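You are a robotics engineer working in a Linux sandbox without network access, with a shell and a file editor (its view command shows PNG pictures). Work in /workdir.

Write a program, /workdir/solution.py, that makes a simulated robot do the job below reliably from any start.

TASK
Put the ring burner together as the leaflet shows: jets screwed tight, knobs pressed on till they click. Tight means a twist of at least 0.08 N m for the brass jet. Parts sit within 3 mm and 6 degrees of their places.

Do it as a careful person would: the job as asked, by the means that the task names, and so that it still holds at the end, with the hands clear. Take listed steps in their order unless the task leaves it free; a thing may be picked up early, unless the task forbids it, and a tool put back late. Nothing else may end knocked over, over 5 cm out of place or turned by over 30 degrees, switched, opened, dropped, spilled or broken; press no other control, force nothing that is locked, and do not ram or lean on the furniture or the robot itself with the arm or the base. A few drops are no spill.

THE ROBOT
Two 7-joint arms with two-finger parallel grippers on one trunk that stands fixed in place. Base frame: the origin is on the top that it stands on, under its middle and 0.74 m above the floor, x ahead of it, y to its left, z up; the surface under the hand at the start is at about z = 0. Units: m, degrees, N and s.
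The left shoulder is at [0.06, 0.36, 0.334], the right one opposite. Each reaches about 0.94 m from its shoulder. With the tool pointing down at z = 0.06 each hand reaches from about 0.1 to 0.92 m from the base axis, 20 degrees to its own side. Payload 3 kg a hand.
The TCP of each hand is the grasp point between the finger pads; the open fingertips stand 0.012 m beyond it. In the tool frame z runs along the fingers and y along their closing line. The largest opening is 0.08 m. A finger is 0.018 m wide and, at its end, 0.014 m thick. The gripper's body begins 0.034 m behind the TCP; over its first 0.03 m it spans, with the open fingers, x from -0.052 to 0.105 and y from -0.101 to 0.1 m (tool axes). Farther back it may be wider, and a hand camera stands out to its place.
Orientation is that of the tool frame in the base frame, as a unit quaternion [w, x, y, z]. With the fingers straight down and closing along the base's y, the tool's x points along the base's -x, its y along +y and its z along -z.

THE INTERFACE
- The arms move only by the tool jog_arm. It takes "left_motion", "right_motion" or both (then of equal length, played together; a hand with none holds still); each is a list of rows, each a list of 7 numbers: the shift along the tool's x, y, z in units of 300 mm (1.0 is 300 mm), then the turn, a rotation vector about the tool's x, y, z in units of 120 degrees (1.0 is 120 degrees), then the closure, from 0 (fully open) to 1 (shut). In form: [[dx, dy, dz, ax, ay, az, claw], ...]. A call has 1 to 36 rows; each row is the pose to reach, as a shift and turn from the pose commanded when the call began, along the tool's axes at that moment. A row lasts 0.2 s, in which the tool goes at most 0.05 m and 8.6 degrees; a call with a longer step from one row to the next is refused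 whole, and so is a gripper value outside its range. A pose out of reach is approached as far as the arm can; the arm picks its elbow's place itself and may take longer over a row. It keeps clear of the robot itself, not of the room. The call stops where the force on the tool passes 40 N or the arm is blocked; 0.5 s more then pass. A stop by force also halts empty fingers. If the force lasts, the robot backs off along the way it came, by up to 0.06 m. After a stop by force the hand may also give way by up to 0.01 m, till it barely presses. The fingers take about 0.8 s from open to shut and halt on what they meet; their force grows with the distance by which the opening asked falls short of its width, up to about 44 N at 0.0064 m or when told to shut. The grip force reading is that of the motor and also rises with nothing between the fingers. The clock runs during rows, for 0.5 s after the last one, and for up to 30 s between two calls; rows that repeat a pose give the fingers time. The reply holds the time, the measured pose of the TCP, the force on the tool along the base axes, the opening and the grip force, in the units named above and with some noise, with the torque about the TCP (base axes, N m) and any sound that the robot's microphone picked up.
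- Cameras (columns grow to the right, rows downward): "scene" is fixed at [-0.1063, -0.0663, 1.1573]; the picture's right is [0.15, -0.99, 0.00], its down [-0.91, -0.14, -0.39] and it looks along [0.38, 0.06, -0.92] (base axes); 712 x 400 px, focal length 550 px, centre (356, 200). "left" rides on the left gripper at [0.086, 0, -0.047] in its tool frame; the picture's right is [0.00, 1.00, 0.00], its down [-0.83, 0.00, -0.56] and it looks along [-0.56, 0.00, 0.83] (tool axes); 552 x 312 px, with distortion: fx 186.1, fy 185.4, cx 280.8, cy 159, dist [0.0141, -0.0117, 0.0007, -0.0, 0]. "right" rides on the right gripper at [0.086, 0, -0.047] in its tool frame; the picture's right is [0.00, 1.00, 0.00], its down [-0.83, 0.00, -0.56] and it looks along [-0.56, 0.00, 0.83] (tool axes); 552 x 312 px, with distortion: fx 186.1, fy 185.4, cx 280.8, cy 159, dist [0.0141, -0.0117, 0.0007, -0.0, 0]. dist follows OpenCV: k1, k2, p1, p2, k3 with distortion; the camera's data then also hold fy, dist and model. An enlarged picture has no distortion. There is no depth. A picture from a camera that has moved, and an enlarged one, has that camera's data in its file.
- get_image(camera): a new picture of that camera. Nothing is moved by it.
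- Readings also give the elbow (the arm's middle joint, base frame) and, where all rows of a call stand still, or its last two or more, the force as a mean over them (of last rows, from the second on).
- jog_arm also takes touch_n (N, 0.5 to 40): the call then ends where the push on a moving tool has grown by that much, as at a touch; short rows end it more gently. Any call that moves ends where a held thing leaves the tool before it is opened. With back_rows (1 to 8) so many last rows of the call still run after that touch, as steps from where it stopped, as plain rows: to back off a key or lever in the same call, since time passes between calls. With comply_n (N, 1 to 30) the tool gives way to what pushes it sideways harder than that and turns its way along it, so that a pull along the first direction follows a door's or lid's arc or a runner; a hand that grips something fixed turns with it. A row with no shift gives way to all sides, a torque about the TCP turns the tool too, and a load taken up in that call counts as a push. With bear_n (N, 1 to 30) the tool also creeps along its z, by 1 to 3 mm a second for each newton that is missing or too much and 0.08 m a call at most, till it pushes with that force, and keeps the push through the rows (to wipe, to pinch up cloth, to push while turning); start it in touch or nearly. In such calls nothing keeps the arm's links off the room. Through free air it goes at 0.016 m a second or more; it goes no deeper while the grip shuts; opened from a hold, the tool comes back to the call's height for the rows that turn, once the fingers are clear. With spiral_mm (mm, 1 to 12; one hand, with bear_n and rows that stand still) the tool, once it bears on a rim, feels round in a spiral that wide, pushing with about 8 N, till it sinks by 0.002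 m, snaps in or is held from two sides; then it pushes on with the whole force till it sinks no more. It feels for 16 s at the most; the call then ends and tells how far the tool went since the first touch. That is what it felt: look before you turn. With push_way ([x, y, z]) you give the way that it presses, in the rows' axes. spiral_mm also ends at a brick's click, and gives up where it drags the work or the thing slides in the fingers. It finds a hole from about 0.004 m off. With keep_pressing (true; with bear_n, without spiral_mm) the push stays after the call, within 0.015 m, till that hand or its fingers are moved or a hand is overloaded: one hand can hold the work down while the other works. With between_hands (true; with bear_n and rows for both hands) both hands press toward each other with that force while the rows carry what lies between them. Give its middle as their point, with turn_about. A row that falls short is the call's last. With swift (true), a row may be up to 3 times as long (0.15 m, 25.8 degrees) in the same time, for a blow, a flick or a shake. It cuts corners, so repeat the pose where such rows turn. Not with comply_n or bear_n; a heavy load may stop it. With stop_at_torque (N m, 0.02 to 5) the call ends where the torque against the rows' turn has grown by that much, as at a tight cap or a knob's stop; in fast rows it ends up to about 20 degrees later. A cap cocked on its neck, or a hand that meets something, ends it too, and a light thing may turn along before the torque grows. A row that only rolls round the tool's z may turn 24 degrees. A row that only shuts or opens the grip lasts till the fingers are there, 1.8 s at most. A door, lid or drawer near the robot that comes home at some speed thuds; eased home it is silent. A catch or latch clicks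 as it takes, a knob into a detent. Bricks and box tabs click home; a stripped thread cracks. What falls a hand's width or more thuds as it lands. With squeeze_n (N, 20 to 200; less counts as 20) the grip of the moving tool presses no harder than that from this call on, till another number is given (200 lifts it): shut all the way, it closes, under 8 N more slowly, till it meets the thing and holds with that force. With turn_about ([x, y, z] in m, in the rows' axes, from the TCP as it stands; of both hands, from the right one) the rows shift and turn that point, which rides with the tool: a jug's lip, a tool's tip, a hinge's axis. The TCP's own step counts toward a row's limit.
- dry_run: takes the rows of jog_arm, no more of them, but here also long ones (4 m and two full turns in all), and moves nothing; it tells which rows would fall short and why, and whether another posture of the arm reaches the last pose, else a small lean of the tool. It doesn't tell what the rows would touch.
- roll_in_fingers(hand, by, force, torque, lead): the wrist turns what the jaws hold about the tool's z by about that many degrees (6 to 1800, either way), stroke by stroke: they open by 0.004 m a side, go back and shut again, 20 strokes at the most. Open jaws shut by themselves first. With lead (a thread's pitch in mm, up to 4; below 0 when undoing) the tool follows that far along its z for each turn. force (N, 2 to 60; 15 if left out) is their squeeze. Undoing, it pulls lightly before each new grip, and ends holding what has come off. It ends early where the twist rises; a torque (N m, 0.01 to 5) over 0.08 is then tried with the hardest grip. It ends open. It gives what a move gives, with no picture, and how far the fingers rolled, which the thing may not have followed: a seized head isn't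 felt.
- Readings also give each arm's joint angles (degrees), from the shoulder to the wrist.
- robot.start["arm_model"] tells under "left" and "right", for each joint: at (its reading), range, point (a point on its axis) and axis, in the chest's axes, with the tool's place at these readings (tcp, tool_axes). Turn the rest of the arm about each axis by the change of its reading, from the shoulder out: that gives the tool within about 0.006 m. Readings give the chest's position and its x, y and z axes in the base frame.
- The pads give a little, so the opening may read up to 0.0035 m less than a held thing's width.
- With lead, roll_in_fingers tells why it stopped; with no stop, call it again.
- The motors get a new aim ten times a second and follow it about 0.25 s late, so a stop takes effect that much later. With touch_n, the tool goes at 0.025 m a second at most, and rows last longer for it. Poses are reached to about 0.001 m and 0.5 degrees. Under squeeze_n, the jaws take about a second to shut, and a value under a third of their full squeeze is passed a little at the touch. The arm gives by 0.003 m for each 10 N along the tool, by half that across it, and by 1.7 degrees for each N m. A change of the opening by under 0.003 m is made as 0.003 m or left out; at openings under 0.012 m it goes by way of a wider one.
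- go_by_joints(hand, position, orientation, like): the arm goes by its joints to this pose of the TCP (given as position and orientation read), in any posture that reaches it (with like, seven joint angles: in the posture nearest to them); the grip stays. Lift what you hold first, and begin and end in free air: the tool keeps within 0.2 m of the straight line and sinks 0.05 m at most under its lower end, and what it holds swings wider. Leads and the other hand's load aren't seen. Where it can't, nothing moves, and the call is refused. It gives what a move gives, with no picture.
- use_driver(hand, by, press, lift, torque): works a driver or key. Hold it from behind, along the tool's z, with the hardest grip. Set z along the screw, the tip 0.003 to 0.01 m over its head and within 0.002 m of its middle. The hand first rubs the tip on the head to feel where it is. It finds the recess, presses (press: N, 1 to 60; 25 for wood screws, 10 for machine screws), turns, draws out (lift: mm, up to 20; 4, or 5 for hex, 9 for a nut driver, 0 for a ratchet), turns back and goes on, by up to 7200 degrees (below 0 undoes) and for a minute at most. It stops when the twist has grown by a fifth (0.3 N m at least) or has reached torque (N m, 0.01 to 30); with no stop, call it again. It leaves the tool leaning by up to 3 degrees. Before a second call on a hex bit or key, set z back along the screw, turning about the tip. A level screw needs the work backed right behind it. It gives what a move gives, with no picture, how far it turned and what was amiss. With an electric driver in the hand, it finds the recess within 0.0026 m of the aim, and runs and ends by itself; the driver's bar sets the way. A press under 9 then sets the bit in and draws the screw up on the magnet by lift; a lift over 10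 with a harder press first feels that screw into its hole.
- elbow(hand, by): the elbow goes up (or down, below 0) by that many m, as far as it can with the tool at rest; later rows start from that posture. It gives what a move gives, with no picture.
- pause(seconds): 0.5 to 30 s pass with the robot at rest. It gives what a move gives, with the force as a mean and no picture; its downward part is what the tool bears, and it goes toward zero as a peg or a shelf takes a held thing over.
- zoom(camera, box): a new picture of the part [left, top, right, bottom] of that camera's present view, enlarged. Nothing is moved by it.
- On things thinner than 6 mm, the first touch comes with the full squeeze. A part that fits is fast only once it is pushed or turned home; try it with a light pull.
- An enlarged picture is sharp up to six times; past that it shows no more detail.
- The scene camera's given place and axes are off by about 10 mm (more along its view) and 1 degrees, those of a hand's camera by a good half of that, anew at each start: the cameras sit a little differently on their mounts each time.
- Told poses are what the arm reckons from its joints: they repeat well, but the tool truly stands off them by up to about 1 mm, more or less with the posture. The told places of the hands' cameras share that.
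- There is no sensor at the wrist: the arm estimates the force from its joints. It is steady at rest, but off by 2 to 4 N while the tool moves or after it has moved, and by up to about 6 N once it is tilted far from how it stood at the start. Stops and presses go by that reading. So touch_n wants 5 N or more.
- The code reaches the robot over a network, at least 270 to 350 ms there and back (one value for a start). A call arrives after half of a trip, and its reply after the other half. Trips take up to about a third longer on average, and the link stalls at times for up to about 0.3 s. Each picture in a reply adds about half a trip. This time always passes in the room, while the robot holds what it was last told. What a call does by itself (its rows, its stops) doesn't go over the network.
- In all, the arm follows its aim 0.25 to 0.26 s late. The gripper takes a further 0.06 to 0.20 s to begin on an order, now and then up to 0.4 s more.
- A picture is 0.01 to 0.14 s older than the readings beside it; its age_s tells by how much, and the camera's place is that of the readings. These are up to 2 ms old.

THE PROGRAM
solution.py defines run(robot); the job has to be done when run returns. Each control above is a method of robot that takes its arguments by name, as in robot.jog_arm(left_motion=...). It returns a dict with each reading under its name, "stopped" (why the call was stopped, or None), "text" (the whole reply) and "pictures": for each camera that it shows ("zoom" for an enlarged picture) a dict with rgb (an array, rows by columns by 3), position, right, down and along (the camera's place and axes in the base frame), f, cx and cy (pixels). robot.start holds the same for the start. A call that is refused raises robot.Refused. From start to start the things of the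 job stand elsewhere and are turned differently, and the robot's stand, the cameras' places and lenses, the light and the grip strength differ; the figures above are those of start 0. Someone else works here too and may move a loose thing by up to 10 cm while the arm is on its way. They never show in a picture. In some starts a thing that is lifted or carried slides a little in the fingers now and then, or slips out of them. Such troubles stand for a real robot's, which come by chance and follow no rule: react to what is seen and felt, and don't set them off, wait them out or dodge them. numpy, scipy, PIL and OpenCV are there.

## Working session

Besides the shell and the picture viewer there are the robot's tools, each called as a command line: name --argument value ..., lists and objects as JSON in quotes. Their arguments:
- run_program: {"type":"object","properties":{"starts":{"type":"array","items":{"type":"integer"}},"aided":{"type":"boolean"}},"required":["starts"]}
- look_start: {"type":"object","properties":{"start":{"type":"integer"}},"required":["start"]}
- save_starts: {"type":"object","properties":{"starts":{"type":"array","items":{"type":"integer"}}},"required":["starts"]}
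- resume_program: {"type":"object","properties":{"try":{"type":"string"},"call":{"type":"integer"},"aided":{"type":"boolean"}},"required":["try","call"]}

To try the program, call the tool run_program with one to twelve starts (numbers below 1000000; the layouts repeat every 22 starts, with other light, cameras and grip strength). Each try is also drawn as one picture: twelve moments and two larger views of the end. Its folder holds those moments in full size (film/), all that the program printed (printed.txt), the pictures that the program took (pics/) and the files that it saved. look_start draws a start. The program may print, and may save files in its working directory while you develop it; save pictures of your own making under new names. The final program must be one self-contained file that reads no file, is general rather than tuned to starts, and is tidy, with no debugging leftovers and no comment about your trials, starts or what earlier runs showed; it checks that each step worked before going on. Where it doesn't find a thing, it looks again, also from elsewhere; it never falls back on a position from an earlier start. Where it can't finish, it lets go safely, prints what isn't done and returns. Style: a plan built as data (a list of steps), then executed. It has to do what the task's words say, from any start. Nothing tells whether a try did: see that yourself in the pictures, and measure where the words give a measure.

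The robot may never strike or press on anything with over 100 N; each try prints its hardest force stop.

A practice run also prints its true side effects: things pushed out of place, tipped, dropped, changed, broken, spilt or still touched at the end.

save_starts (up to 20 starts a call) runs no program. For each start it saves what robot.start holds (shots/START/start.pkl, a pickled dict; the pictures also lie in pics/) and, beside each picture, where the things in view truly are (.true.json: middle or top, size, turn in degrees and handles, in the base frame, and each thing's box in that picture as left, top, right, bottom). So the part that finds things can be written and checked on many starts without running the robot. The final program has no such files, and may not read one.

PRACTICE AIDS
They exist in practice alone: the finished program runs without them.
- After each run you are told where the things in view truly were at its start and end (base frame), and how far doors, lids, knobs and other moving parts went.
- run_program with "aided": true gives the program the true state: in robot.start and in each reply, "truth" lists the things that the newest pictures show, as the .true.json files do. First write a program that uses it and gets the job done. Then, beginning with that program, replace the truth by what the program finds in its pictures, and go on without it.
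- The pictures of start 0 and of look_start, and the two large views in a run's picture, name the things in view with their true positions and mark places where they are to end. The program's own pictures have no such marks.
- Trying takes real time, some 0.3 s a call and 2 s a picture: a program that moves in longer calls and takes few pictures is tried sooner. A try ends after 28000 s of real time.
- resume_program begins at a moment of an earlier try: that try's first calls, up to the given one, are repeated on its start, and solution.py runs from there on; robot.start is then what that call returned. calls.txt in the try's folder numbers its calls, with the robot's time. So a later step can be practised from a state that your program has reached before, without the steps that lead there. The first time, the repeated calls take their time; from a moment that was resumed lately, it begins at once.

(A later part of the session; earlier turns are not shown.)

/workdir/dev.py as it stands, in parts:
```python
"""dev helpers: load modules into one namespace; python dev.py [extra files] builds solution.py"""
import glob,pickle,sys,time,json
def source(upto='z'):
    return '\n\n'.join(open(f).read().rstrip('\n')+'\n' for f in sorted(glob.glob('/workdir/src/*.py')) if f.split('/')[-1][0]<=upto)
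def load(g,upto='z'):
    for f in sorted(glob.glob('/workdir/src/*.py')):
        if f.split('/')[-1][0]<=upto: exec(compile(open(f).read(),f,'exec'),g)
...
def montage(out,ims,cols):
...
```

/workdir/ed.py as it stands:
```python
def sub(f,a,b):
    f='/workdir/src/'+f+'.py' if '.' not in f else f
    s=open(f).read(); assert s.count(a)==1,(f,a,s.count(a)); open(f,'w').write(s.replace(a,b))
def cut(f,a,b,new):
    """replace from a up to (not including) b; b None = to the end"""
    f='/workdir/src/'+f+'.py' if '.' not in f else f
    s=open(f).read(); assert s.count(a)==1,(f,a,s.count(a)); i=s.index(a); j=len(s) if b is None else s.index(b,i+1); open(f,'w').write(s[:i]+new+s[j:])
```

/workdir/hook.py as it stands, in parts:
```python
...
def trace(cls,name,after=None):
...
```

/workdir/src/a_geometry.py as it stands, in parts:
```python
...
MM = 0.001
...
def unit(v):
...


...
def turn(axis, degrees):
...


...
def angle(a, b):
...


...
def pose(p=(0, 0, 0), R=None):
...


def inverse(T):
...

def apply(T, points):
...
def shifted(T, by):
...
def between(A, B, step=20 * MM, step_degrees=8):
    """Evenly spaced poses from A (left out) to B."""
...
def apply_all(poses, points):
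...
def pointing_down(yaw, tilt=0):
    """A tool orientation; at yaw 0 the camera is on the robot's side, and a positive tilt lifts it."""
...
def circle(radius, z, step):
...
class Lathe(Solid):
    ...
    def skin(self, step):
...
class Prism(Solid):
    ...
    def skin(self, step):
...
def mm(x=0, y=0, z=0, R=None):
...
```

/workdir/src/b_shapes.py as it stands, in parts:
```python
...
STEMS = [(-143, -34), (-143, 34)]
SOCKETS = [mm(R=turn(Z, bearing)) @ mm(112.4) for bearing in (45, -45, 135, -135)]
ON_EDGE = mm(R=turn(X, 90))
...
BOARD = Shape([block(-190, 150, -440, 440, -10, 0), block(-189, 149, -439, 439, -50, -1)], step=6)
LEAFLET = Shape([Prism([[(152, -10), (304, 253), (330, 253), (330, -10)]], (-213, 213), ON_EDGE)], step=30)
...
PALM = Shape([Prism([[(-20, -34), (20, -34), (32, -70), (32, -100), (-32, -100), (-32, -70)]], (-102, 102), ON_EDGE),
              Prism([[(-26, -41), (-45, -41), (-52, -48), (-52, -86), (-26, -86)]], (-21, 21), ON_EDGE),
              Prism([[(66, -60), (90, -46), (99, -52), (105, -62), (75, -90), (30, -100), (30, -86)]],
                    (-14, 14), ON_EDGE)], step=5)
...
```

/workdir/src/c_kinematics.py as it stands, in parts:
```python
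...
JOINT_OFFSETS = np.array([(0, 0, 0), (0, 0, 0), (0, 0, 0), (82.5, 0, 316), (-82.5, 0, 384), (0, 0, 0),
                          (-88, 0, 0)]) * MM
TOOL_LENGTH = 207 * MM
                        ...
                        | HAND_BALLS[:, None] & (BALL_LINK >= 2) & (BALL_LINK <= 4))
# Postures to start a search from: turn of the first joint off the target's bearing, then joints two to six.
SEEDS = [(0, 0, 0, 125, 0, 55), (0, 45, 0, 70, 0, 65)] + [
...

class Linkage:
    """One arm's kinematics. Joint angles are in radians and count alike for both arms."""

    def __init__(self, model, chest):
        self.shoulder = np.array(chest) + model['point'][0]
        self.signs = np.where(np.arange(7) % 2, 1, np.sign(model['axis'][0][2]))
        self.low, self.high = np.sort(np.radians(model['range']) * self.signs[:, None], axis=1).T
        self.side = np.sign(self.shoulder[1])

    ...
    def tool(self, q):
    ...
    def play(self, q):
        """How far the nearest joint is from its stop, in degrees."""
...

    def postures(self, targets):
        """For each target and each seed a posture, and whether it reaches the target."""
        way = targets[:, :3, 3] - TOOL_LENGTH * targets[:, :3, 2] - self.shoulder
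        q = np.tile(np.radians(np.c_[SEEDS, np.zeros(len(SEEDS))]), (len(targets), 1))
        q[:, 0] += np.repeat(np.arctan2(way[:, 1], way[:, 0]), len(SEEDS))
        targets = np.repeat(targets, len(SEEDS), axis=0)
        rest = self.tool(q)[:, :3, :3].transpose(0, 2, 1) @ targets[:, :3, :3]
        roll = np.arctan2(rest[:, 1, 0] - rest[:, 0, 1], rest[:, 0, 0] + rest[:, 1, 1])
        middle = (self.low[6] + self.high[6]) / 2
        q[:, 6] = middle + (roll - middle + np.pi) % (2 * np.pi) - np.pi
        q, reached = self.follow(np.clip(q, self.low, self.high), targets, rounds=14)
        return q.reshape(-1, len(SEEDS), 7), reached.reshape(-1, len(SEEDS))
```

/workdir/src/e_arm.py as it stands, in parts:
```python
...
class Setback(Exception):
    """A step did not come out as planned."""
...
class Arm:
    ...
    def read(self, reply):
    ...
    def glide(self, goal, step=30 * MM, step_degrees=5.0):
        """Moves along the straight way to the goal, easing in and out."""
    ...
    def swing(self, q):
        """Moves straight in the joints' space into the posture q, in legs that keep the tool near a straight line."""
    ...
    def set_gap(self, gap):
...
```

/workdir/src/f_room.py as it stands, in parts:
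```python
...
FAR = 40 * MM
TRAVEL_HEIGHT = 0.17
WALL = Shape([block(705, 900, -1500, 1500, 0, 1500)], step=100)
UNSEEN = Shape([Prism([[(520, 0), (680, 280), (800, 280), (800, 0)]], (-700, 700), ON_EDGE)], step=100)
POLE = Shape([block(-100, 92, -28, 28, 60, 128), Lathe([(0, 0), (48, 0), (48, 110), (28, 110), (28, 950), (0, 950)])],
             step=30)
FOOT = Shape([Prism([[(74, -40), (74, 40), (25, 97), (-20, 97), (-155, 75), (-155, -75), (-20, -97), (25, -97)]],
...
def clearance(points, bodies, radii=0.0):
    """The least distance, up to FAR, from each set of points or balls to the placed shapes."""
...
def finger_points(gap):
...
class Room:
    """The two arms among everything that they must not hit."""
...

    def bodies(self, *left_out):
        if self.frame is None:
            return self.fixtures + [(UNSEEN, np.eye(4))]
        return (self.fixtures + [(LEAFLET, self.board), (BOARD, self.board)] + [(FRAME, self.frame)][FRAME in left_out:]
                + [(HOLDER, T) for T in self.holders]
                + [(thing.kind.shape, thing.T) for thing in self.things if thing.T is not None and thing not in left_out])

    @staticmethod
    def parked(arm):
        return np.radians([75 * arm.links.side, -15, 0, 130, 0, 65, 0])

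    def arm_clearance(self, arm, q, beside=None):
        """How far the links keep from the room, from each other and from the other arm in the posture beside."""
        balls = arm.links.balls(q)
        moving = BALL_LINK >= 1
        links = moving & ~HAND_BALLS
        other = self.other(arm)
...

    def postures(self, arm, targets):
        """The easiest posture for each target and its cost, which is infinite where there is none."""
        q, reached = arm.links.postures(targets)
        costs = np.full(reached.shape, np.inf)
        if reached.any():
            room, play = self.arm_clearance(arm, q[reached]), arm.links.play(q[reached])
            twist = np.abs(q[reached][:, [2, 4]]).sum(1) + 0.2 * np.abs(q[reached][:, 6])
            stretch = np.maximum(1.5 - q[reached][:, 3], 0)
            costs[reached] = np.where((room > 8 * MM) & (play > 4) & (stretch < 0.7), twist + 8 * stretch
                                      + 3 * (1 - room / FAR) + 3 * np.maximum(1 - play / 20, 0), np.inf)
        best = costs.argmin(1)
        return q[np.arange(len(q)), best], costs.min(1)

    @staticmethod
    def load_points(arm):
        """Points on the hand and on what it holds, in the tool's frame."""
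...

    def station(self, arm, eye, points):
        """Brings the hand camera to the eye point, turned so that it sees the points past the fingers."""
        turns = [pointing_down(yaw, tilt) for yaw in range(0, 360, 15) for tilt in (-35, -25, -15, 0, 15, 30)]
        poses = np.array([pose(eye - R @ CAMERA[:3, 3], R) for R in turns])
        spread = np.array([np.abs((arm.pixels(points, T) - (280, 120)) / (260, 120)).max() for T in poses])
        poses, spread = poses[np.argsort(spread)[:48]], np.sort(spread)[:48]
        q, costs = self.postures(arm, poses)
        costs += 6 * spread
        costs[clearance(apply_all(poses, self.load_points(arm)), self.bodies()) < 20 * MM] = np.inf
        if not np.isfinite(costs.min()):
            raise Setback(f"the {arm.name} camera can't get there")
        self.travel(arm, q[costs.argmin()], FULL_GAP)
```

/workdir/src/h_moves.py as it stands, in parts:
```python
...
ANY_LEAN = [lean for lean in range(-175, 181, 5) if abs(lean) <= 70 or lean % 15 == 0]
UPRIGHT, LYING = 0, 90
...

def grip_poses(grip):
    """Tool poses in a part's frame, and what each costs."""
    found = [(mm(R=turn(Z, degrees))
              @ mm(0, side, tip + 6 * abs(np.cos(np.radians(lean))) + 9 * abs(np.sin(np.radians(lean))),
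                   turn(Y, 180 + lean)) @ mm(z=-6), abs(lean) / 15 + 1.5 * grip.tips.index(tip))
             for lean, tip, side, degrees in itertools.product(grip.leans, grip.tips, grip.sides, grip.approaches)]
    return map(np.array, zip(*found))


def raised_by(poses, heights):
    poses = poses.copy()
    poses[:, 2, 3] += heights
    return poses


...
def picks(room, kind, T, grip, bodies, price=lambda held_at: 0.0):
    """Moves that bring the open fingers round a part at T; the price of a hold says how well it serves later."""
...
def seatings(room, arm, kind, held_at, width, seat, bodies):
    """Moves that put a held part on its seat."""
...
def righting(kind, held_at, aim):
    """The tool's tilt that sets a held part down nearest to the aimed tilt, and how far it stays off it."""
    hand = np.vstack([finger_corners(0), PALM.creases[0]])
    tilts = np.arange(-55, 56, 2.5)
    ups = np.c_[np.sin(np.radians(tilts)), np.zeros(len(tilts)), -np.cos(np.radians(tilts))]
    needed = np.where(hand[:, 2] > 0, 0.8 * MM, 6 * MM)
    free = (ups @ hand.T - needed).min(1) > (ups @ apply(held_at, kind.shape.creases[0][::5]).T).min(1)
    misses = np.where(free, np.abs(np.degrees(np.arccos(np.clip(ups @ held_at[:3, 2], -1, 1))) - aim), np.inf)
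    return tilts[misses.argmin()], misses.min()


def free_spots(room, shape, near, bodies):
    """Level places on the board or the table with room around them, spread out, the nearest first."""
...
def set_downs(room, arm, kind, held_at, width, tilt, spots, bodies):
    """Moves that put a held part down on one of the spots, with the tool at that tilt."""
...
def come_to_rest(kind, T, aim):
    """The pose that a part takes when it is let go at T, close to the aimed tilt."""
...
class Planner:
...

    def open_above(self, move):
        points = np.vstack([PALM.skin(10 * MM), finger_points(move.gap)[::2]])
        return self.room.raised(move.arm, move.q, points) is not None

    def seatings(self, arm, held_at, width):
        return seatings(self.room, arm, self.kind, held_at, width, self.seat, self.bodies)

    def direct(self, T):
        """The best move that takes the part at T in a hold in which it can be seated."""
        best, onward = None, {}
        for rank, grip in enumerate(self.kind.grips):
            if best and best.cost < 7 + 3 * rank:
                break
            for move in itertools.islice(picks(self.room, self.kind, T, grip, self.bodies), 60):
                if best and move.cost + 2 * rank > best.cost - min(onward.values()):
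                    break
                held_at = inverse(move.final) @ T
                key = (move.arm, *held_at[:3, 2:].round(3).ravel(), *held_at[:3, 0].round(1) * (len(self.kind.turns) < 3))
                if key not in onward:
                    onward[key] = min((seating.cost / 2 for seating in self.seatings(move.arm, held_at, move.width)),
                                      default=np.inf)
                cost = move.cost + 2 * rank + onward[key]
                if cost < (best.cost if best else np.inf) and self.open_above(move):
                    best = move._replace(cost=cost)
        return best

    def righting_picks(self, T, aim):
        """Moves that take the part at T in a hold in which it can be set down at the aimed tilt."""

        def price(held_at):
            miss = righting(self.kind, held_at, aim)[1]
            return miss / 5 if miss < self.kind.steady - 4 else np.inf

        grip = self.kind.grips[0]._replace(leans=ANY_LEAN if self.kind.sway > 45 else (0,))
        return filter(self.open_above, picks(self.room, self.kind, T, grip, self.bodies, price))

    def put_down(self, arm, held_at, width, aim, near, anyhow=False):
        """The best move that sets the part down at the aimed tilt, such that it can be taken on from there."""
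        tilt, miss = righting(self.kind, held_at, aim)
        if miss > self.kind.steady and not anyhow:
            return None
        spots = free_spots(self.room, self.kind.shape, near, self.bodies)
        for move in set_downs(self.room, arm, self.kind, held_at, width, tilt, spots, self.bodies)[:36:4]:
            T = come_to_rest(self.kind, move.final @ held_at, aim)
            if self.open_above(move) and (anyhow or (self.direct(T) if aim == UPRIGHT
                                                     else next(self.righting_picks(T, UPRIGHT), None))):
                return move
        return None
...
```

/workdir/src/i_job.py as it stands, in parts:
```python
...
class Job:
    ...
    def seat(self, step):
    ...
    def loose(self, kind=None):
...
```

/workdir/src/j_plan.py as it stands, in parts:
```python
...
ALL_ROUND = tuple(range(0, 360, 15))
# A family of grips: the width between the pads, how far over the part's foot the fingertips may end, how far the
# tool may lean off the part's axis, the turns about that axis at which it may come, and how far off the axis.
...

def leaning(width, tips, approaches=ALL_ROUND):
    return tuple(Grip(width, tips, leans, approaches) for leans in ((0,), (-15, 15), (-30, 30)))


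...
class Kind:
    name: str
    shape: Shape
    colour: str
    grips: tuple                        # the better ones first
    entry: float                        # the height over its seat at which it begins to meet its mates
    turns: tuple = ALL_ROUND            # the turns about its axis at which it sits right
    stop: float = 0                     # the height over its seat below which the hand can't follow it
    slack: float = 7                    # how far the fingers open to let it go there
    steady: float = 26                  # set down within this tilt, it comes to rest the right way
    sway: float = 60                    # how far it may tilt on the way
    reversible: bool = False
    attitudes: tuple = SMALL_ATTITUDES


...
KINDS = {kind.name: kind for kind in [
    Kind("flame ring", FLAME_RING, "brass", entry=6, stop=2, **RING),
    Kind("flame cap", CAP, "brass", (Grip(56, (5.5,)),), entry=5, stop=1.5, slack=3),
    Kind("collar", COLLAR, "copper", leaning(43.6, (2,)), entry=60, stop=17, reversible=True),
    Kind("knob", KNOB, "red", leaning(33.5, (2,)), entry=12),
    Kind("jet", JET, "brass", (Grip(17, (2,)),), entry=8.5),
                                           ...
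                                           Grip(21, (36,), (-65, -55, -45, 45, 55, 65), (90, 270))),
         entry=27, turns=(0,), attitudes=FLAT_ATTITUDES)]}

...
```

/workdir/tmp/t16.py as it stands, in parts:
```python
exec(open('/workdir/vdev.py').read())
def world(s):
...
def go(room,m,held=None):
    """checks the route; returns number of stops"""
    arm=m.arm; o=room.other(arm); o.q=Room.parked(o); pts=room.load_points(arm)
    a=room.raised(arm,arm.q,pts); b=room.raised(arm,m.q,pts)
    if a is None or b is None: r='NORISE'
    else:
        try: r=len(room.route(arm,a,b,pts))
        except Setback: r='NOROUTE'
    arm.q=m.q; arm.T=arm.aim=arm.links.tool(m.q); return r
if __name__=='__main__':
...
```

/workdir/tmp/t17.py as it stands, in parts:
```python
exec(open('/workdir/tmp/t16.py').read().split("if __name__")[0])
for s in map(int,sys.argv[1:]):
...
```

```bash
cd /workdir && cat > /tmp/edit2.py <<'EOF'
import sys; sys.path.insert(0,'/workdir')
from ed import *
cut('f_room','    @staticmethod\n    def load_points','    def station(','''    def passage(self, arm):
        load = (arm.held.kind, arm.held_at) if arm.held else ()
        return Passage(self, arm, self.bodies(), arm.gap, *load, beside=self.other(arm).q)

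    def rise(self, arm):
        q = self.passage(arm).raised(arm.q)
        if q is None:
            raise Setback(f"the {arm.name} arm has no room to rise")
        if q is not arm.q:
            arm.glide(arm.links.tool(q))

    def cross(self, arm, q):
        """Takes the raised arm over everything and down into the posture q."""
        stops = self.passage(arm).route(arm.q, q)
        if stops is None:
            raise Setback(f"the {arm.name} arm finds no clear way")
        for stop in stops:
            arm.swing(stop)
        if stops[-1] is not q:
            arm.glide(arm.links.tool(q), 20 * MM)

    def travel(self, arm, q, gap=None):
        """Takes the arm to the posture q, with the other one out of the way; empty fingers go to the gap."""
        other = self.other(arm)
        if np.abs(other.q - self.parked(other)).max() > 0.1:
            self.rise(other)
            self.cross(other, self.parked(other))
        regrip = gap is not None and abs(gap - arm.gap) > 2 * MM
        if np.abs(q - arm.q).max() < 0.35 and not regrip:
            if self.passage(arm).straight(arm.q, arm.links.tool(q)) is not None:
                return arm.glide(arm.links.tool(q), 15 * MM)
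        self.rise(arm)
        if regrip:
            arm.set_gap(gap)
        self.cross(arm, q)

''')
sub('f_room','costs[clearance(apply_all(poses, self.load_points(arm)), self.bodies()) < 20 * MM] = np.inf','costs[clearance(apply_all(poses, self.passage(arm).points), self.bodies()) < 20 * MM] = np.inf')
open('/workdir/src/f_room.py','a').write('''

class Passage:
    """Ways for one arm past the bodies, with its fingers at the gap and maybe a part of some kind between them."""

    def __init__(self, room, arm, bodies, gap, kind=None, held_at=None, beside=None):
        self.room, self.arm, self.links, self.bodies, self.beside = room, arm, arm.links, bodies, beside
        load = [apply(held_at, kind.shape.skin()[::2])] if kind else []
        self.points = np.vstack([PALM.skin(10 * MM), finger_points(gap)[::2], *load])
        self.sway = kind.sway if kind else ANY_SWAY

    def leeway(self, q, thin=1):
        """For each posture how far the links and the hand keep from things, and the hand from the table."""
        hand = apply_all(self.links.tool(q), self.points[::thin])
        return np.c_[self.room.arm_clearance(self.arm, q, self.beside), clearance(hand, self.bodies),
                     hand[..., 2].min(1) - TRAVEL_HEIGHT + 45 * MM]

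    def tilts(self, q):
        return np.degrees(np.arccos(np.clip(-self.links.tool(q)[:, 2, 2], -1, 1)))

    def straight(self, q, goal):
        """The posture in which a straight move from q to the goal ends, or None where that way isn't clear."""
        postures = self.links.trace(q, between(self.links.tool(q), goal, 15 * MM))
        if postures is None or self.links.play(postures[1:]).min() < 2:
            return None
        leeway = self.leeway(postures)[:, :2]
        return postures[-1] if np.all(leeway > np.minimum(leeway[0], 8 * MM) - 3 * MM) else None

    def raised(self, q):
        """The posture at or near travelling height that a straight move from q leads to, or None."""
        T = self.links.tool(q)
        outward = unit((T[:3, 3] - self.links.shoulder) * (1, 1, 0))
        for less, lean in itertools.product((0, 40 * MM), (0, 0.3, -0.3, 0.7)):
            rise = TRAVEL_HEIGHT - less - apply(T, self.points)[:, 2].min()
            end = q if rise < 5 * MM else self.straight(q, shifted(T, rise * (Z + lean * outward)))
            if end is not None:
                return end
        return None

    def route(self, start, end):
        """Postures to swing through from over the posture start to over the posture end, or None."""
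        start, end = self.raised(start), self.raised(end)
        if start is None or end is None:
            return None
        ends = np.array([start, end])
        spare, steepest = self.leeway(ends, 3), self.tilts(ends).max() + self.sway

        def free(q):
            needed = (spare - 3 * MM + 15 * MM * np.abs(q[:, None] - ends).max(2, keepdims=True)).min(1)
            return ((self.leeway(q, 3) > np.minimum(needed, 20 * MM)).all(1) & (self.tilts(q) < steepest)
                    & (self.links.play(q) > 1))

        def linked(a, b):
            return bool(free(np.linspace(a, b, int(np.degrees(np.abs(b - a).max()) / 4) + 3)[1:-1]).all())

        if linked(start, end):
            return [end]
        chance, count = np.random.default_rng(len(self.room.shunned)), 400
        shares = chance.uniform(-0.1, 1.1, (count, 1)) + chance.normal(0, 0.15, (count, 7))
        stops = start + (end - start) * shares.clip(0, 1)
        stops[:, 1:6] += chance.uniform(0, 1.2, (count, 1)).clip(0, 1) * (Room.parked(self.arm) - stops)[:, 1:6]
        stops += chance.normal(0, 0.2, (count, len(LEVEL_MOVES))) @ LEVEL_MOVES
        stops = stops[free(stops)]
        firsts, lasts = [], []
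        for stop in stops[np.argsort(np.linalg.norm(stops[:, None] - ends, axis=2).sum(1))][::2][:120]:
            first, last = linked(start, stop), linked(stop, end)
            if first and last:
                return [stop, end]
            firsts, lasts = firsts + [stop] * first, lasts + [stop] * last
        return next(([a, b, end] for a, b in itertools.product(firsts[::3][:12], lasts[::3][:12]) if linked(a, b)), None)
''')
sub('f_room','TRAVEL_HEIGHT = 0.17\n','''TRAVEL_HEIGHT = 0.17
ANY_SWAY = 90
# Joint moves that leave a downward tool's orientation about as it is.
LEVEL_MOVES = np.array([(1, 0, 0, 0, 0, 0, 1), (0, 1, 0, -1, 0, 0, 0), (0, 0, 0, 1, 0, -1, 0)])
''')
sub('j_plan','sway: float = 60       ','sway: float = ANY_SWAY ')
cut('h_moves','    def open_above(','    def seatings(self','''    def workable(self, move, T, then):
        """Whether the hand gets down to take the part at T by the move, and with it on to the next move."""
        loaded = Passage(self.room, move.arm, self.bodies, move.width, self.kind, inverse(move.final) @ T)
        return (Passage(self.room, move.arm, self.bodies, move.gap).raised(move.q) is not None
                and loaded.route(move.q, then.q) is not None)

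''')
cut('h_moves','    def direct(',None,'''    def direct(self, T):
        """The best move that takes the part at T in a hold in which it can be seated."""
        best, onward = None, {}
        for rank, grip in enumerate(self.kind.grips):
            if best and best.cost < 7 + 3 * rank:
                break
            for move in itertools.islice(picks(self.room, self.kind, T, grip, self.bodies), 60):
                if best and move.cost + 2 * rank > best.cost - 1:
                    break
                held_at = inverse(move.final) @ T
                key = (move.arm, *held_at[:3, 2:].round(3).ravel(), *held_at[:3, 0].round(1) * (len(self.kind.turns) < 3))
                if key not in onward:
                    onward[key] = self.seatings(move.arm, held_at, move.width)
                for seating in onward[key][:1]:
                    cost = move.cost + 2 * rank + seating.cost / 2
                    if (best is None or cost < best.cost) and self.workable(move, T, seating):
                        best = move._replace(cost=cost)
        return best

    def righting_picks(self, T, aim):
        """Moves that take the part at T in a hold in which it can be set down at the aimed tilt."""

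        def price(held_at):
            miss = righting(self.kind, held_at, aim)[1]
            return miss / 5 if miss < self.kind.steady - 4 else np.inf

        grip = self.kind.grips[0]._replace(leans=ANY_LEAN if self.kind.sway == ANY_SWAY else (0,))
        return picks(self.room, self.kind, T, grip, self.bodies, price)

    def put_down(self, arm, held_at, width, aim, near, anyhow=False):
        """The best move that sets the part down at the aimed tilt, such that it can be taken on from there."""
        tilt, miss = righting(self.kind, held_at, aim)
        if miss >= self.kind.steady and not anyhow:
            return None
        spots = free_spots(self.room, self.kind.shape, near, self.bodies)
        passage = Passage(self.room, arm, self.bodies, width, self.kind, held_at)
        for move in set_downs(self.room, arm, self.kind, held_at, width, tilt, spots, self.bodies)[:36:4]:
            T = come_to_rest(self.kind, move.final @ held_at, aim)
            if passage.raised(move.q) is not None and (
                    anyhow or (self.direct(T) if aim == UPRIGHT else next(self.righting_picks(T, UPRIGHT), None))):
                return move
        return None

    def indirect(self, T):
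        """The best move that takes the part at T so that it can be set down in a handier way."""
        for aim in (UPRIGHT, LYING) if self.kind.sway == ANY_SWAY else (UPRIGHT,):
            options = list(itertools.islice(self.righting_picks(T, aim), 24))
            for move in options[::6] + [move for move in options if move.arm is not options[0].arm][:1]:
                then = self.put_down(move.arm, inverse(move.final) @ T, move.width, aim, T[:3, 3])
                if then and self.workable(move, T, then):
                    return move._replace(cost=move.cost + 10 + aim)
        return None
''')
sub('j_plan','entry=27, turns=(0,), attitudes','entry=27, turns=(0,), steady=0, attitudes')
sub('b_shapes','(45, -45, 135, -135)','(135, -135, 45, -45)')
sub('tmp/t16.py','''    arm=m.arm; o=room.other(arm); o.q=Room.parked(o); pts=room.load_points(arm)
    a=room.raised(arm,arm.q,pts); b=room.raised(arm,m.q,pts)
    if a is None or b is None: r='NORISE'
    else:
        try: r=len(room.route(arm,a,b,pts))
        except Setback: r='NOROUTE'
''','''    arm=m.arm; o=room.other(arm); r=''
    if room.passage(o).route(o.q,Room.parked(o)) is None: r='NOPARK'
    o.q=Room.parked(o); st=room.passage(arm).route(arm.q,m.q); r=r or ('NOROUTE' if st is None else max(1,len(st)-1))
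''')
EOF
python /tmp/edit2.py && python dev.py && (timeout 570 python tmp/t16.py 0 1 2 3 4 5 6 > tmp/o1 2>&1 &) ; timeout 570 python tmp/t16.py 11 12 13 14 15 16 17 > tmp/o2 2>&1; sleep 5; cat tmp/o1 tmp/o2
```

```text
1891 lines
== 0 83s jet l4|jet l109 down90 r26/t30 down0 l10|jet r115/t18 down90 r24/t35 down0 l4|tube r4|tube r8|tube BLOCKED at [0.175 0.266 0.028] t90 by cup r2 down0 r18/t45 down0 r5|collar r4|collar r11/t15|collar l25/t49|cup r4|er ring l5|me ring r3|ame cap r3|support l5|support l16/t15|support r12/t30|support r12/t29|knob l6|knob r16/t20 RNOROUTE
== 1 89s jet r4|jet r24/t53 down0 r4|jet r25/t18 down0 r5|tube r2|tube r3|tube r4|collar r4|collar r4|collar r12/t30|cup r3|er ring r5|me ring r3|ame cap r3|support r13/t16 26s|support BLOCKED at [ 0.289 -0.498  0.01 ] t2 by None|support r12/t30|support r12/t31|knob l7|knob l22/t25 down0 l5
== 11 384s jet r6|jet r25/t19 down0 r5|jet r113/t20 down90 r23/t35 down0 r4|tube r3|tube r4|tube r3|collar r5|collar l7|collar r9/t15|cup l4|er ring l4|me ring r3|ame cap l4|support r10/t14|support BLOCKED at [ 0.29  -0.503  0.01 ] t2 by None|support r11/t15|support r10/t15|knob l18/t10 down0 l4 93s|knob r21/t40 down0 r10/t15 231s
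== 12 69s jet l24/t17 down0 r5|jet r31/t29 down0 r5|jet r108 down90 r26/t35 down0 r4|tube r1|tube r3|tube r8/t15|collar r4|collar r6|collar l8|cup r4|er ring r5|me ring r3|ame cap r3|support r13/t16|support BLOCKED at [ 0.289 -0.496  0.01 ] t1 by None|support r12/t29|support r12/t29|knob l9|knob l9/t15
== 13 104s jet l114/t16 down90 r23/t20 down0 r5 25s|jet BLOCKED at [ 0.333 -0.293  0.017] t86 by None 28s|jet BLOCKED at [ 0.472 -0.331  0.018] t88 by None|tube r3|tube r3|tube r9/t15|collar r4|collar r8|collar r8/t15|cup r3|er ring r5|me ring r2|ame cap r3|support r13/t16|support BLOCKED at [ 0.289 -0.499  0.01 ] t2 by None|support r12/t29|support r12/t29|knob l6|knob r19/t14 RNOROUTE
```

```bash
cd /workdir && cat > /tmp/edit3.py <<'EOF'
import sys; sys.path.insert(0,'/workdir')
from ed import *
cut('c_kinematics','# Postures to start a search from','class Linkage','''# The turns of the wrist about the tool's axis, away from the shoulder's direction, at which postures are sought.
WRIST_TURNS = np.radians([0, 180, *np.outer((1, -1), (8, 16, 26, 38, 52, 68, 85, 105, 125, 145, 163)).ravel()])


def about(axis, radians):
    return Rotation.from_rotvec(np.multiply.outer(radians.ravel(), axis)).as_matrix().reshape(*radians.shape, 3, 3)


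''')
cut('c_kinematics','    def postures(self, targets):',None,'''    def postures(self, targets):
        """For each target a spread of postures, solved in closed form, and which of them reach it."""
        (upper_x, _, upper_z), (fore_x, _, fore_z) = JOINT_OFFSETS[3:5]
        upper, fore = np.linalg.norm(JOINT_OFFSETS[3:5], axis=1)
        R = targets[:, None, :3, :3]
        flange = np.einsum('nij,ni->nj', R[:, 0], targets[:, :3, 3] - self.shoulder) - TOOL_LENGTH * Z
        q7 = np.tile(np.pi - np.arctan2(flange[:, 1:2], flange[:, :1]) + WRIST_TURNS, 2)
        wrist = np.einsum('nkij,nj->nki', about(Z, q7), flange) - JOINT_OFFSETS[6]
        bend = (np.sum(wrist ** 2, axis=2) - upper ** 2 - fore ** 2) / (2 * upper * fore)
        q4 = np.arctan2(upper_x, upper_z) - np.arctan2(fore_x, fore_z) + np.arccos(bend.clip(-1, 1))
        along = (fore_z + upper_x * np.sin(q4) + upper_z * np.cos(q4)) / np.hypot(wrist[..., 0], wrist[..., 2])
        q6 = np.repeat((1, -1), len(WRIST_TURNS)) * np.arccos(along.clip(-1, 1)) - np.arctan2(wrist[..., 0], wrist[..., 2])
        seen = np.einsum('nkij,nkj->nki', about(Y, q6), wrist)
        q5 = np.pi - np.arctan2(seen[..., 1], seen[..., 0])
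        R = R @ about(Z, -q7) @ about(Y, -q6) @ about(Z, -q5) @ about(Y, -q4)
        q = np.stack([np.arctan2(R[..., 1, 2], R[..., 0, 2]), np.arccos(R[..., 2, 2].clip(-1, 1)),
                      np.arctan2(R[..., 2, 1], -R[..., 2, 0]), q4, q5, q6, q7], -1)
        q = np.hstack([q, q * (1, -1, 1, 1, 1, 1, 1) + (np.pi, 0, np.pi, 0, 0, 0, 0)])
        middle = (self.low + self.high) / 2
        q = middle + (q - middle + np.pi) % (2 * np.pi) - np.pi
        return q, np.tile((np.abs(bend) < 1) & (np.abs(along) < 1), 2)
''')
cut('f_room','    def postures(self, arm, targets):','    def passage(','''    def postures(self, arm, targets):
        """The easiest posture for each target and its cost, which is infinite where there is none."""
        q, reached = arm.links.postures(targets)
        play, stretch = arm.links.play(q), np.maximum(1.5 - q[..., 3], 0)
        twist = np.abs(q[..., [2, 4]]).sum(2) + 0.2 * np.abs(q[..., 6] - (arm.links.low[6] + arm.links.high[6]) / 2)
        ease = np.where(reached & (play > 4) & (stretch < 0.7), twist + 8 * stretch + 3 * np.maximum(1 - play / 20, 0), np.inf)
        ranks, costs = ease.argsort(1).argsort(1), np.full(ease.shape, np.inf)
        for first, last in (0, 1), (1, 5), (5, 24):
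            tried = (ranks >= first) & (ranks < last) & (ease < costs.min(1, keepdims=True))
            if tried.any():
                room = self.arm_clearance(arm, q[tried])
                costs[tried] = np.where(room > 8 * MM, ease[tried] + 3 * (1 - room / FAR), np.inf)
        return q[np.arange(len(q)), costs.argmin(1)], costs.min(1)

''')
sub('b_shapes','(135, -135, 45, -45)','(-135, 135, -45, 45)')
EOF
python /tmp/edit3.py && cat > tmp/t18.py <<'EOF'
exec(open('/workdir/tmp/t16.py').read().split("if __name__")[0])
job,room=world(1)
for arm in room.arms:
    L=arm.links; print(np.degrees(L.low),np.degrees(L.high))
    rng=np.random.default_rng(0); q=rng.uniform(L.low,L.high,(200,7)); q[:,3]=rng.uniform(0.6,3,200); T=L.tool(q)
    t=time.time(); Q,ok=L.postures(T); print(time.time()-t,ok.mean())
    E=np.abs(L.tool(Q)-T[:,None]).max((2,3)); print(E[ok].max(), (ok&(L.play(Q)>0)).any(1).mean())
    T=np.array([pose((0.45,0.1*L.side,0.05),pointing_down(0))]); q,c=room.postures(arm,T); print(np.degrees(q),c)
EOF
python tmp/t18.py; python tmp/t17.py 1 | grep -v '^    4'
```

```text
[-164.  -99. -164.    6. -164.  -33. -119.] [164.  99. 164. 174. 164. 179. 209.]
0.007458686828613281 0.64875
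2.3925306180672123e-14 1.0
[[-33.6833  20.813    0.     142.1466   0.      17.0404 -33.6833]] [0.2747]
[-164.  -99. -164.    6. -164.  -33. -209.] [164.  99. 164. 174. 164. 179. 119.]
0.006417274475097656 0.64875
3.758104938356155e-14 1.0
[[ 33.6833  20.813   -0.     142.1466   0.      17.0404  33.6833]] [0.2747]
== 1 [ 0.3795 -0.1352  0.01  ]
thing [ 0.2897 -0.5428  0.0093] yaw 0 tilt 0.9
    0 right 7.7 lean -1 [-159.   53.  103.  168.  -68.   57. -173.] [inf 3.5 2.5 3. ]
    0 right 9.2 lean -1 [-159.   54.  102.  168.  -69.   58. -173.] [inf 3.5 2.5 3. ]
    1 right 6.6 lean 14 [ -76.   -1.   17.  155. -145.  -23.  -92.] [4.6 4.4 3.5 3.2]
    1 right 7.0 lean -16 [  13.  -18.  -50.  162.  -30.   48. -191.] [inf 4.9 3.1 3.1]
    2 right 6.4 lean -31 [ -42.   -1.   14.  152.  -16.   58. -197.] [inf inf 3.7 3.1]
    2 right 7.9 lean -31 [ -44.   -2.   16.  152.  -16.   59. -197.] [inf inf 3.7 3.1]
    3 right 6.0 lean 16 [-75. -17.  45. 163.   6.  42. -37.] [6.2 4.3 3.  2.5]
    3 right 6.8 lean -14 [ -52.   -1.   -7.  155. -146.  -23.   90.] [5.3 4.4 3.8 2.6]
thing [ 0.2894 -0.4985  0.0099] yaw 0 tilt 2.0
    1 right 7.3 lean -16 [  -5.  -18.  -23.  167.  -22.   45. -188.] [inf 4.9 3.1 3.1]
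    1 right 8.8 lean -16 [  -5.  -18.  -23.  167.  -22.   45. -188.] [inf 4.9 3.1 3.1]
    2 right 7.7 lean -31 [ -92.  -16.   75.  156.    4.   57. -204.] [inf inf 3.7 3.1]
    2 right 9.1 lean -31 [-117.   66.   92.  150.  -61.   98. -150.] [inf inf 3.7 3.1]
    3 right 6.6 lean 16 [ -5. -18. -23. 167. -22.  45.  -8.] [6.2 4.3 3.  2.5]
    3 right 8.1 lean 16 [ -5. -18. -23. 167. -22.  45.  -8.] [6.3 4.3 3.  2.5]
thing [ 0.2901 -0.4013  0.011 ] yaw 0 tilt 0.8
    1 right 8.6 lean 15 [ 21. -19. -21. 169. 153. -16.  25.] [4.6 4.4 3.5 3.2]
    1 right 8.7 lean -15 [-120.   85.   97.  165.  -72.   98. -135.] [inf 4.9 3.1 3.1]
    2 right 7.6 lean -30 [ -59.  -14.   55.  160.    8.   60. -194.] [inf inf 3.7 3.1]
    2 right 9.1 lean -30 [ -56.  -14.   52.  160.    7.   60. -193.] [inf inf 3.7 3.1]
    3 right 8.6 lean 15 [-120.   85.   97.  165.  -72.   98.   45.] [6.2 4.3 3.  2.5]
    3 right 8.7 lean -15 [  21.  -19.  -21.  169.  153.  -16. -155.] [5.3 4.4 3.8 2.6]
thing [ 0.2895 -0.4473  0.0098] yaw 0 tilt 0.8
    1 right 8.4 lean -16 [-128.   79.   97.  163.  -71.   95. -145.] [inf 4.9 3.1 3.1]
    1 right 9.9 lean -16 [-128.   79.   97.  163.  -71.   95. -145.] [inf 4.9 3.1 3.1]
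    2 right 6.7 lean -31 [ -27.   -7.   12.  158.   -7.   59. -190.] [inf inf 3.7 3.1]
    2 right 8.2 lean -31 [ -23.   -7.    9.  158.   -7.   59. -190.] [inf inf 3.7 3.1]
    3 right 8.2 lean 16 [ 39. -39. -68. 167. -48.  61.  18.] [6.2 4.3 3.  2.5]
    3 right 9.7 lean 16 [ 39. -40. -67. 167. -48.  61.  18.] [6.3 4.3 3.  2.5]
```

```bash
cd /workdir && cat >> vdev.py <<'EOF'
def topdown(room,out,centre=(0.36,-0.1),half=0.7,extra=(),size=900):
    im=np.full((size,size,3),255,np.uint8); P=[]
    for sh,T in list(room.bodies())+list(extra):
        if sh is WALL: continue
        p=apply(T,sh.skin(4*MM if sh not in(BOARD,LEAFLET) else 12*MM)); P.append(p[(p[:,2]<0.25)&(p[:,2]>-0.001)])
    P=np.vstack(P); P=P[np.argsort(P[:,2])]; col=cv2.applyColorMap((np.clip(P[:,2]/0.14,0,1)*255).astype(np.uint8)[:,None],cv2.COLORMAP_JET)[:,0]
    uv=np.c_[(centre[1]-P[:,1])/half,(centre[0]-P[:,0])/half]*size/2+size/2
    for (u,v),c in zip(uv.astype(int),col): cv2.circle(im,(int(u),int(v)),max(1,int(0.002/half*size/2)),tuple(map(int,c)),-1)
    if out: cv2.imwrite(out,im)
    return im
EOF
cat > tmp/t19.py <<'EOF'
exec(open('/workdir/tmp/t16.py').read().split("if __name__")[0])
ims=[]
for s,c in (13,(0.38,-0.25)),(0,(0.3,0.15)):
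    job,room=world(s); ims.append(topdown(room,None,c,0.28,size=640)[:,:,::-1])
    for th in job.loose(KINDS['jet']): print(s,th.T[:3,3].round(3),th.T[:3,2].round(2))
dev.montage('tmp/v.png',ims,2)
EOF
python tmp/t19.py
```

```text
13 [ 0.402 -0.303  0.018] [ 1.   -0.05  0.02]
13 [ 0.333 -0.293  0.017] [-0.77 -0.63  0.06]
13 [ 0.472 -0.331  0.018] [-0.26  0.96  0.03]
0 [ 0.39  -0.22   0.009] [ 0. -0.  1.]
0 [ 0.374 -0.246  0.016] [-0.71 -0.69  0.13]
0 [ 0.499 -0.211  0.018] [0.67 0.74 0.05]
```

View /workdir/tmp/v.png

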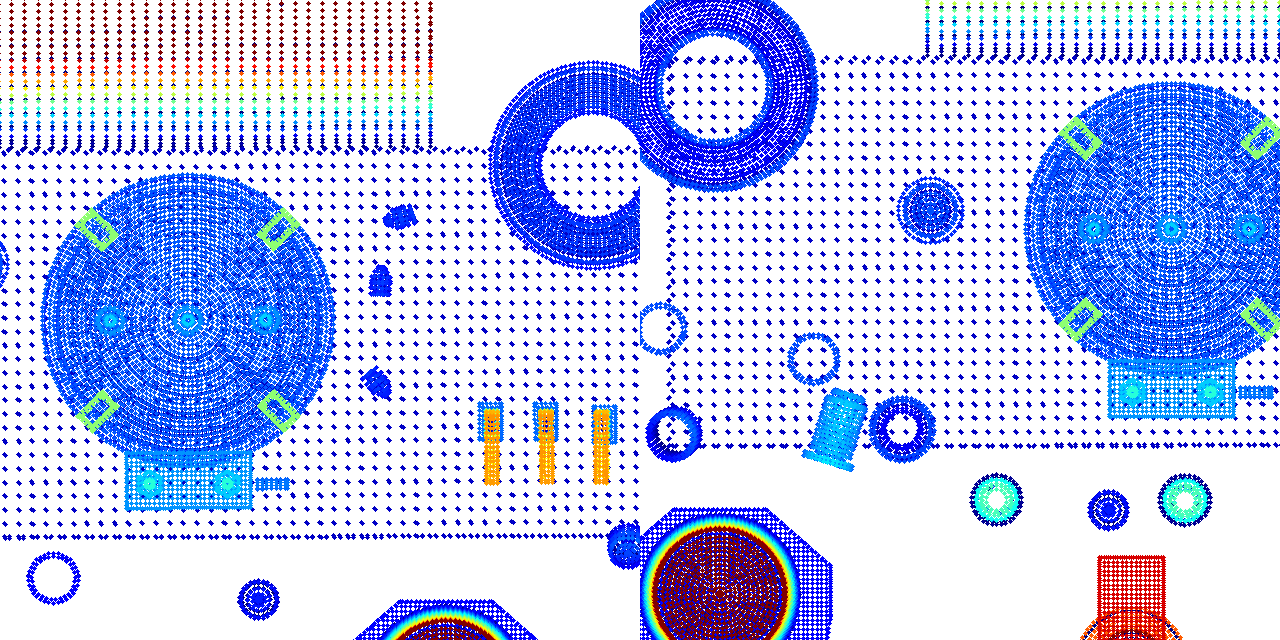

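```bash
cd /workdir && cat > /tmp/edit4.py <<'EOF'
import sys; sys.path.insert(0,'/workdir')
from ed import *
cut('j_plan','# A family of grips','def leaning','''# A family of grips: the width between the pads, how far over the part's foot the fingertips may end, how far the tool
# may lean off the part's axis, the turns about that axis at which it may come, how far off the axis, and its own turns.
Grip = namedtuple("Grip", "width tips leans approaches sides skews", defaults=((0,), ALL_ROUND, (0,), (0,)))


''')
cut('h_moves','def grip_poses','def raised_by','''def grip_poses(grip):
    """Tool poses in a part's frame, and what each costs."""
    found = []
    for tip, lean, degrees, side, skew in itertools.product(*grip[1:]):
        height = tip + 6 * abs(np.cos(np.radians(lean))) + 9 * abs(np.sin(np.radians(lean)))
        T = mm(R=turn(Z, degrees)) @ mm(0, side, height, turn(Y, 180 + lean)) @ mm(z=-6, R=turn(Z, skew))
        found.append((T, abs(lean) / 15 + 1.5 * grip.tips.index(tip) + 3 * (skew % 90 > 0)))
    return map(np.array, zip(*found))


''')
cut('h_moves','''        grip = self.kind.grips[0]._replace(leans=ANY_LEAN''','    def put_down','''        grips = [self.kind.grips[0]._replace(leans=ANY_LEAN if self.kind.sway == ANY_SWAY else (0,))]
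        if aim == LYING:
            length = 2 * self.kind.shape.middle[2] / MM
            grips += [grips[0]._replace(leans=(-90, 90), skews=(-15, 15)),
                      Grip(length, (length / 2 - 9,), (-90, 90), skews=(75, 90, 105))][:1 + (length < 70)]
        for grip in grips:
            yield from picks(self.room, self.kind, T, grip, self.bodies, price)

''')
sub('h_moves','    return tilts[misses.argmin()], misses.min()','    best = np.argmin(misses + np.abs(tilts) / 10)\n    return tilts[best], misses[best]')
EOF
python /tmp/edit4.py && python dev.py && (timeout 575 python tmp/t16.py 0 1 2 3 4 5 6 > tmp/o1 2>&1 &) ; timeout 575 python tmp/t16.py 13 11 12 14 15 16 17 > tmp/o2 2>&1; sleep 2; cat tmp/o1 tmp/o2
```

```text
1909 lines
== 0 175s jet l4|jet l108 down90 l27/t20 down0 l7|jet r115/t18 down90 l23/t20 down0 r4|tube r2|tube r7|tube r111/t30 down90 l14/t60|collar r5|collar r11/t15|collar l26/t49 R2|cup r4|er ring l5|me ring r3|ame cap r2|support l6|support l10 38s|support r12/t15|support r12/t29|knob l6|knob r16/t20 RNOROUTE
== 1 112s jet r4|jet r24/t18 down0 l5|jet r24/t53 down0 r4|tube r2|tube r3|tube r4|collar r4|collar r4|collar r13/t30|cup r3|er ring l5|me ring r3|ame cap r3|support r12/t15|support r11/t16 36s|support r11/t16|support r12/t31|knob l7|knob l21/t20 down0 l8/t15
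== 13 197s jet r112 down90 l25/t20 down0 r5 30s|jet l112 down90 r24/t40 down0 l4|jet r115 down90 r24/t20 down0 r5|tube r2|tube r3|tube r9/t15|collar r4|collar r8/t15|collar r7|cup r2|er ring r4|me ring r3|ame cap r3|support r15/t16|support r11/t16 42s|support r12/t16|support r13/t29|knob l6|knob r111/t11 R2 31s
```

```bash
cd /workdir && cat > tmp/t20.py <<'EOF'
exec(open('/workdir/tmp/t16.py').read().split("if __name__")[0])
for s in map(int,sys.argv[1:]):
    job,room=world(s); print('==',s,room.frame[:3,3])
    for step in job.plan.values():
        if step.kind.name=='knob': break
        th=job.loose(step.kind)[0]; th.T=job.seat(step); th.fitted=True; job.done[step.name]=th
    K=KINDS['knob']
    for th in job.loose(K):
        print('thing',th.T[:3,3].round(3),'tilt',round(angle(th.T[:3,2],Z),1))
        if np.linalg.norm(th.T[:2,3]-(0.06,-0.36))>0.3: continue
        B=room.bodies(th)
        for rank,g in enumerate(K.grips+(K.grips[0]._replace(leans=(-45,45)),)):
            t=time.time(); ms=list(picks(room,K,th.T,g,B)); print('  rank',rank,len(ms),round(time.time()-t,1))
            for m in ms[:9:3]:
                held=inverse(m.final)@th.T; t=time.time()
                ss=[next(iter(seatings(room,m.arm,K,held,m.width,job.seat(st),B)),None) for st in job.plan.values() if st.kind is K]; t1=time.time()
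                e=Passage(room,m.arm,B,m.gap); r0=e.route(Room.parked(m.arm),m.q); t2=time.time()
                r1=ss[0] and Passage(room,m.arm,B,m.width,K,held).route(m.q,ss[0].q)
                print('   ',m.arm.name,round(m.cost,1),'tilt',round(angle(m.final[:3,2],-Z)),np.degrees(m.q).round(),[x and round(x.cost,1) for x in ss],e.raised(m.q) is not None,r0 and len(r0),r1 and len(r1),f'{t1-t:.1f} {t2-t1:.1f} {time.time()-t2:.1f}')
EOF
python tmp/t20.py 0 13 11
```

```text
== 0 [ 0.3797 -0.035   0.01  ]
thing [ 0.134  0.02  -0.   ] tilt 0.1
thing [ 0.146 -0.159 -0.   ] tilt 0.1
  rank 0 192 0.3
    left 4.0 tilt 0 [-29.  37. -48. 128.  49.  36.  51.] [np.float64(4.8), np.float64(4.8)] True 1 2 0.1 0.0 0.5
    left 4.1 tilt 0 [-29.  37. -48. 128.  49.  36.   6.] [np.float64(4.8), np.float64(4.8)] True 1 2 0.1 0.0 0.4
    left 4.2 tilt 0 [-29.  37. -48. 128.  49.  36. -24.] [np.float64(4.8), np.float64(4.8)] True 1 2 0.1 0.0 0.4
  rank 1 118 0.5
    left 4.0 tilt 15 [-47.  29. -28. 128.  -2.  31. 110.] [np.float64(3.9), np.float64(4.5)] True 1 1 0.1 0.0 0.1
    left 4.4 tilt 15 [-50.  25. -26. 135. -13.  19. -92.] [np.float64(3.2), np.float64(3.9)] True 1 2 0.1 0.0 0.4
    left 4.6 tilt 15 [-51.  29. -25. 125.  -2.  36. -57.] [np.float64(3.2), np.float64(3.9)] True 1 1 0.1 0.0 0.1
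  rank 2 94 0.5
    left 5.7 tilt 30 [-19.  37. -51. 142. -10.   4. -96.] [np.float64(3.7), np.float64(3.4)] True 2 2 0.1 0.4 0.4
    left 6.4 tilt 30 [-17.  40. -51. 136.  -1.  16. -89.] [np.float64(3.7), np.float64(3.4)] True 2 2 0.1 0.4 0.4
    right 6.8 tilt 30 [ 54.   5.  11. 162.   2.  43.   3.] [np.float64(4.8), np.float64(3.4)] True 1 1 0.1 0.0 0.1
  rank 3 12 0.4
    right 8.6 tilt 45 [ 81.  16. -10. 149.  -1.  60.  -4.] [None, None] True 1 None 0.0 0.0 0.0
    left 12.4 tilt 45 [ -67.   22.   -9.  139. -137.   27.  -15.] [None, None] True 1 None 0.0 0.0 0.0
    right 10.6 tilt 45 [ 81.  16. -10. 149.  -1.  60.  -4.] [None, None] True 1 None 0.0 0.0 0.0
== 13 [ 0.3796 -0.1345  0.01  ]
thing [ 0.135 -0.196 -0.   ] tilt 0.2
  rank 0 64 0.3
    left 3.3 tilt 0 [-61.  30. -20. 124.  20.  30.  39.] [np.float64(4.8), np.float64(4.7)] True 1 1 0.1 0.0 0.1
    left 4.4 tilt 0 [-61.  30. -20. 124.  20.  30.  54.] [np.float64(4.8), np.float64(4.7)] True 1 1 0.1 0.0 0.1
    left 5.2 tilt 0 [-61.  29. -20. 124.  20.  30.   9.] [np.float64(4.8), np.float64(4.6)] True 1 1 0.1 0.0 0.1
  rank 1 78 0.5
    left 5.0 tilt 15 [-49.  31. -28. 125.  -2.  27. -87.] [np.float64(3.3), np.float64(3.5)] True 1 2 0.1 0.0 0.4
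    left 6.3 tilt 15 [-52.  32. -26. 121.  -2.  33. -73.] [np.float64(3.3), np.float64(3.5)] True 1 2 0.1 0.0 0.4
    left 6.7 tilt 15 [-76.  26.  -5. 130. -33.  19. -95.] [np.float64(3.3), np.float64(3.5)] True 1 1 0.1 0.0 0.1
  rank 2 40 0.4
    left 6.5 tilt 30 [-26.  39. -47. 136. -11.   5. -98.] [np.float64(4.1), np.float64(3.6)] True 1 2 0.1 0.0 0.4
    left 7.8 tilt 30 [-26.  38. -48. 136. -11.   6. -98.] [np.float64(4.1), np.float64(3.6)] True 1 2 0.1 0.0 0.4
    left 8.6 tilt 30 [-55.  28. -23. 130. 109.  18.  61.] [np.float64(4.1), np.float64(3.6)] True 2 1 0.1 0.3 0.1
  rank 3 0 0.4
thing [ 0.187 -0.52   0.008] tilt 32.9
  rank 0 0 0.1
  rank 1 34 0.2
    right 8.9 tilt 19 [-143.   16.   43.  167. -140.  -10. -125.] [np.float64(5.8), np.float64(4.8)] True 1 None 0.1 0.1 0.2
    right 10.4 tilt 19 [-143.   15.   44.  167. -140.  -11. -125.] [np.float64(5.8), np.float64(4.8)] True 1 None 0.1 0.1 0.2
    right 11.9 tilt 21 [-129.   16.   30.  164. -140.  -16. -111.] [np.float64(5.9), np.float64(4.8)] False None None 0.1 0.1 0.2
  rank 2 32 0.2
    right 8.4 tilt 8 [ -48.   11.  -25.  159. -149.  -20.  -90.] [np.float64(7.5), np.float64(7.0)] False None None 0.1 0.0 0.1
    right 9.0 tilt 16 [ -55.   17.  -23.  155. -145.  -27.   94.] [np.float64(8.0), np.float64(6.4)] False None None 0.1 0.0 0.1
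    right 10.3 tilt 16 [ -55.   17.  -23.  155. -145.  -28.  -86.] [np.float64(7.6), np.float64(6.4)] False None None 0.1 0.0 0.1
  rank 3 35 0.2
    right 8.5 tilt 12 [-62.  15.  30. 156. 146. -25.   0.] [None, None] False None None 0.0 0.0 0.0
    right 10.4 tilt 12 [ -63.   15.   30.  156.  147.  -26. -180.] [None, None] False None None 0.0 0.0 0.0
    right 11.6 tilt 12 [-63.  15.  31. 156. 147. -26.  -0.] [None, None] False None None 0.0 0.0 0.0
== 11 [ 0.3799 -0.2347  0.01  ]
thing [ 0.173 -0.457 -0.   ] tilt 0.1
  rank 0 0 0.0
  rank 1 8 0.1
    right 8.5 tilt 15 [-47.  16.  30. 161. 147. -23.  15.] [None, np.float64(6.8)] False None None 0.1 0.0 0.0
    right 10.8 tilt 15 [ -48.   16.   31.  161.  147.  -24. -165.] [None, np.float64(7.7)] False None None 0.1 0.0 0.0
    right 12.0 tilt 15 [-48.  16.  31. 161. 147. -24.  15.] [None, np.float64(6.8)] False None None 0.1 0.0 0.0
  rank 2 0 0.1
  rank 3 6 0.1
    right 10.6 tilt 45 [-13.   8.  -7. 165. -17.  51.  -4.] [None, None] True 1 None 0.0 0.0 0.0
    right 13.5 tilt 45 [-13.   8.  -7. 165. -17.  52.  -4.] [None, None] True 1 None 0.0 0.0 0.0
thing [ 0.168 -0.272  0.   ] tilt 0.1
  rank 0 0 0.1
  rank 1 2 0.1
    right 13.6 tilt 15 [-28.  23.  63. 162. 148. -23.  67.] [None, np.float64(6.8)] False None None 0.1 0.0 0.0
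  rank 2 0 0.1
  rank 3 0 0.1
```

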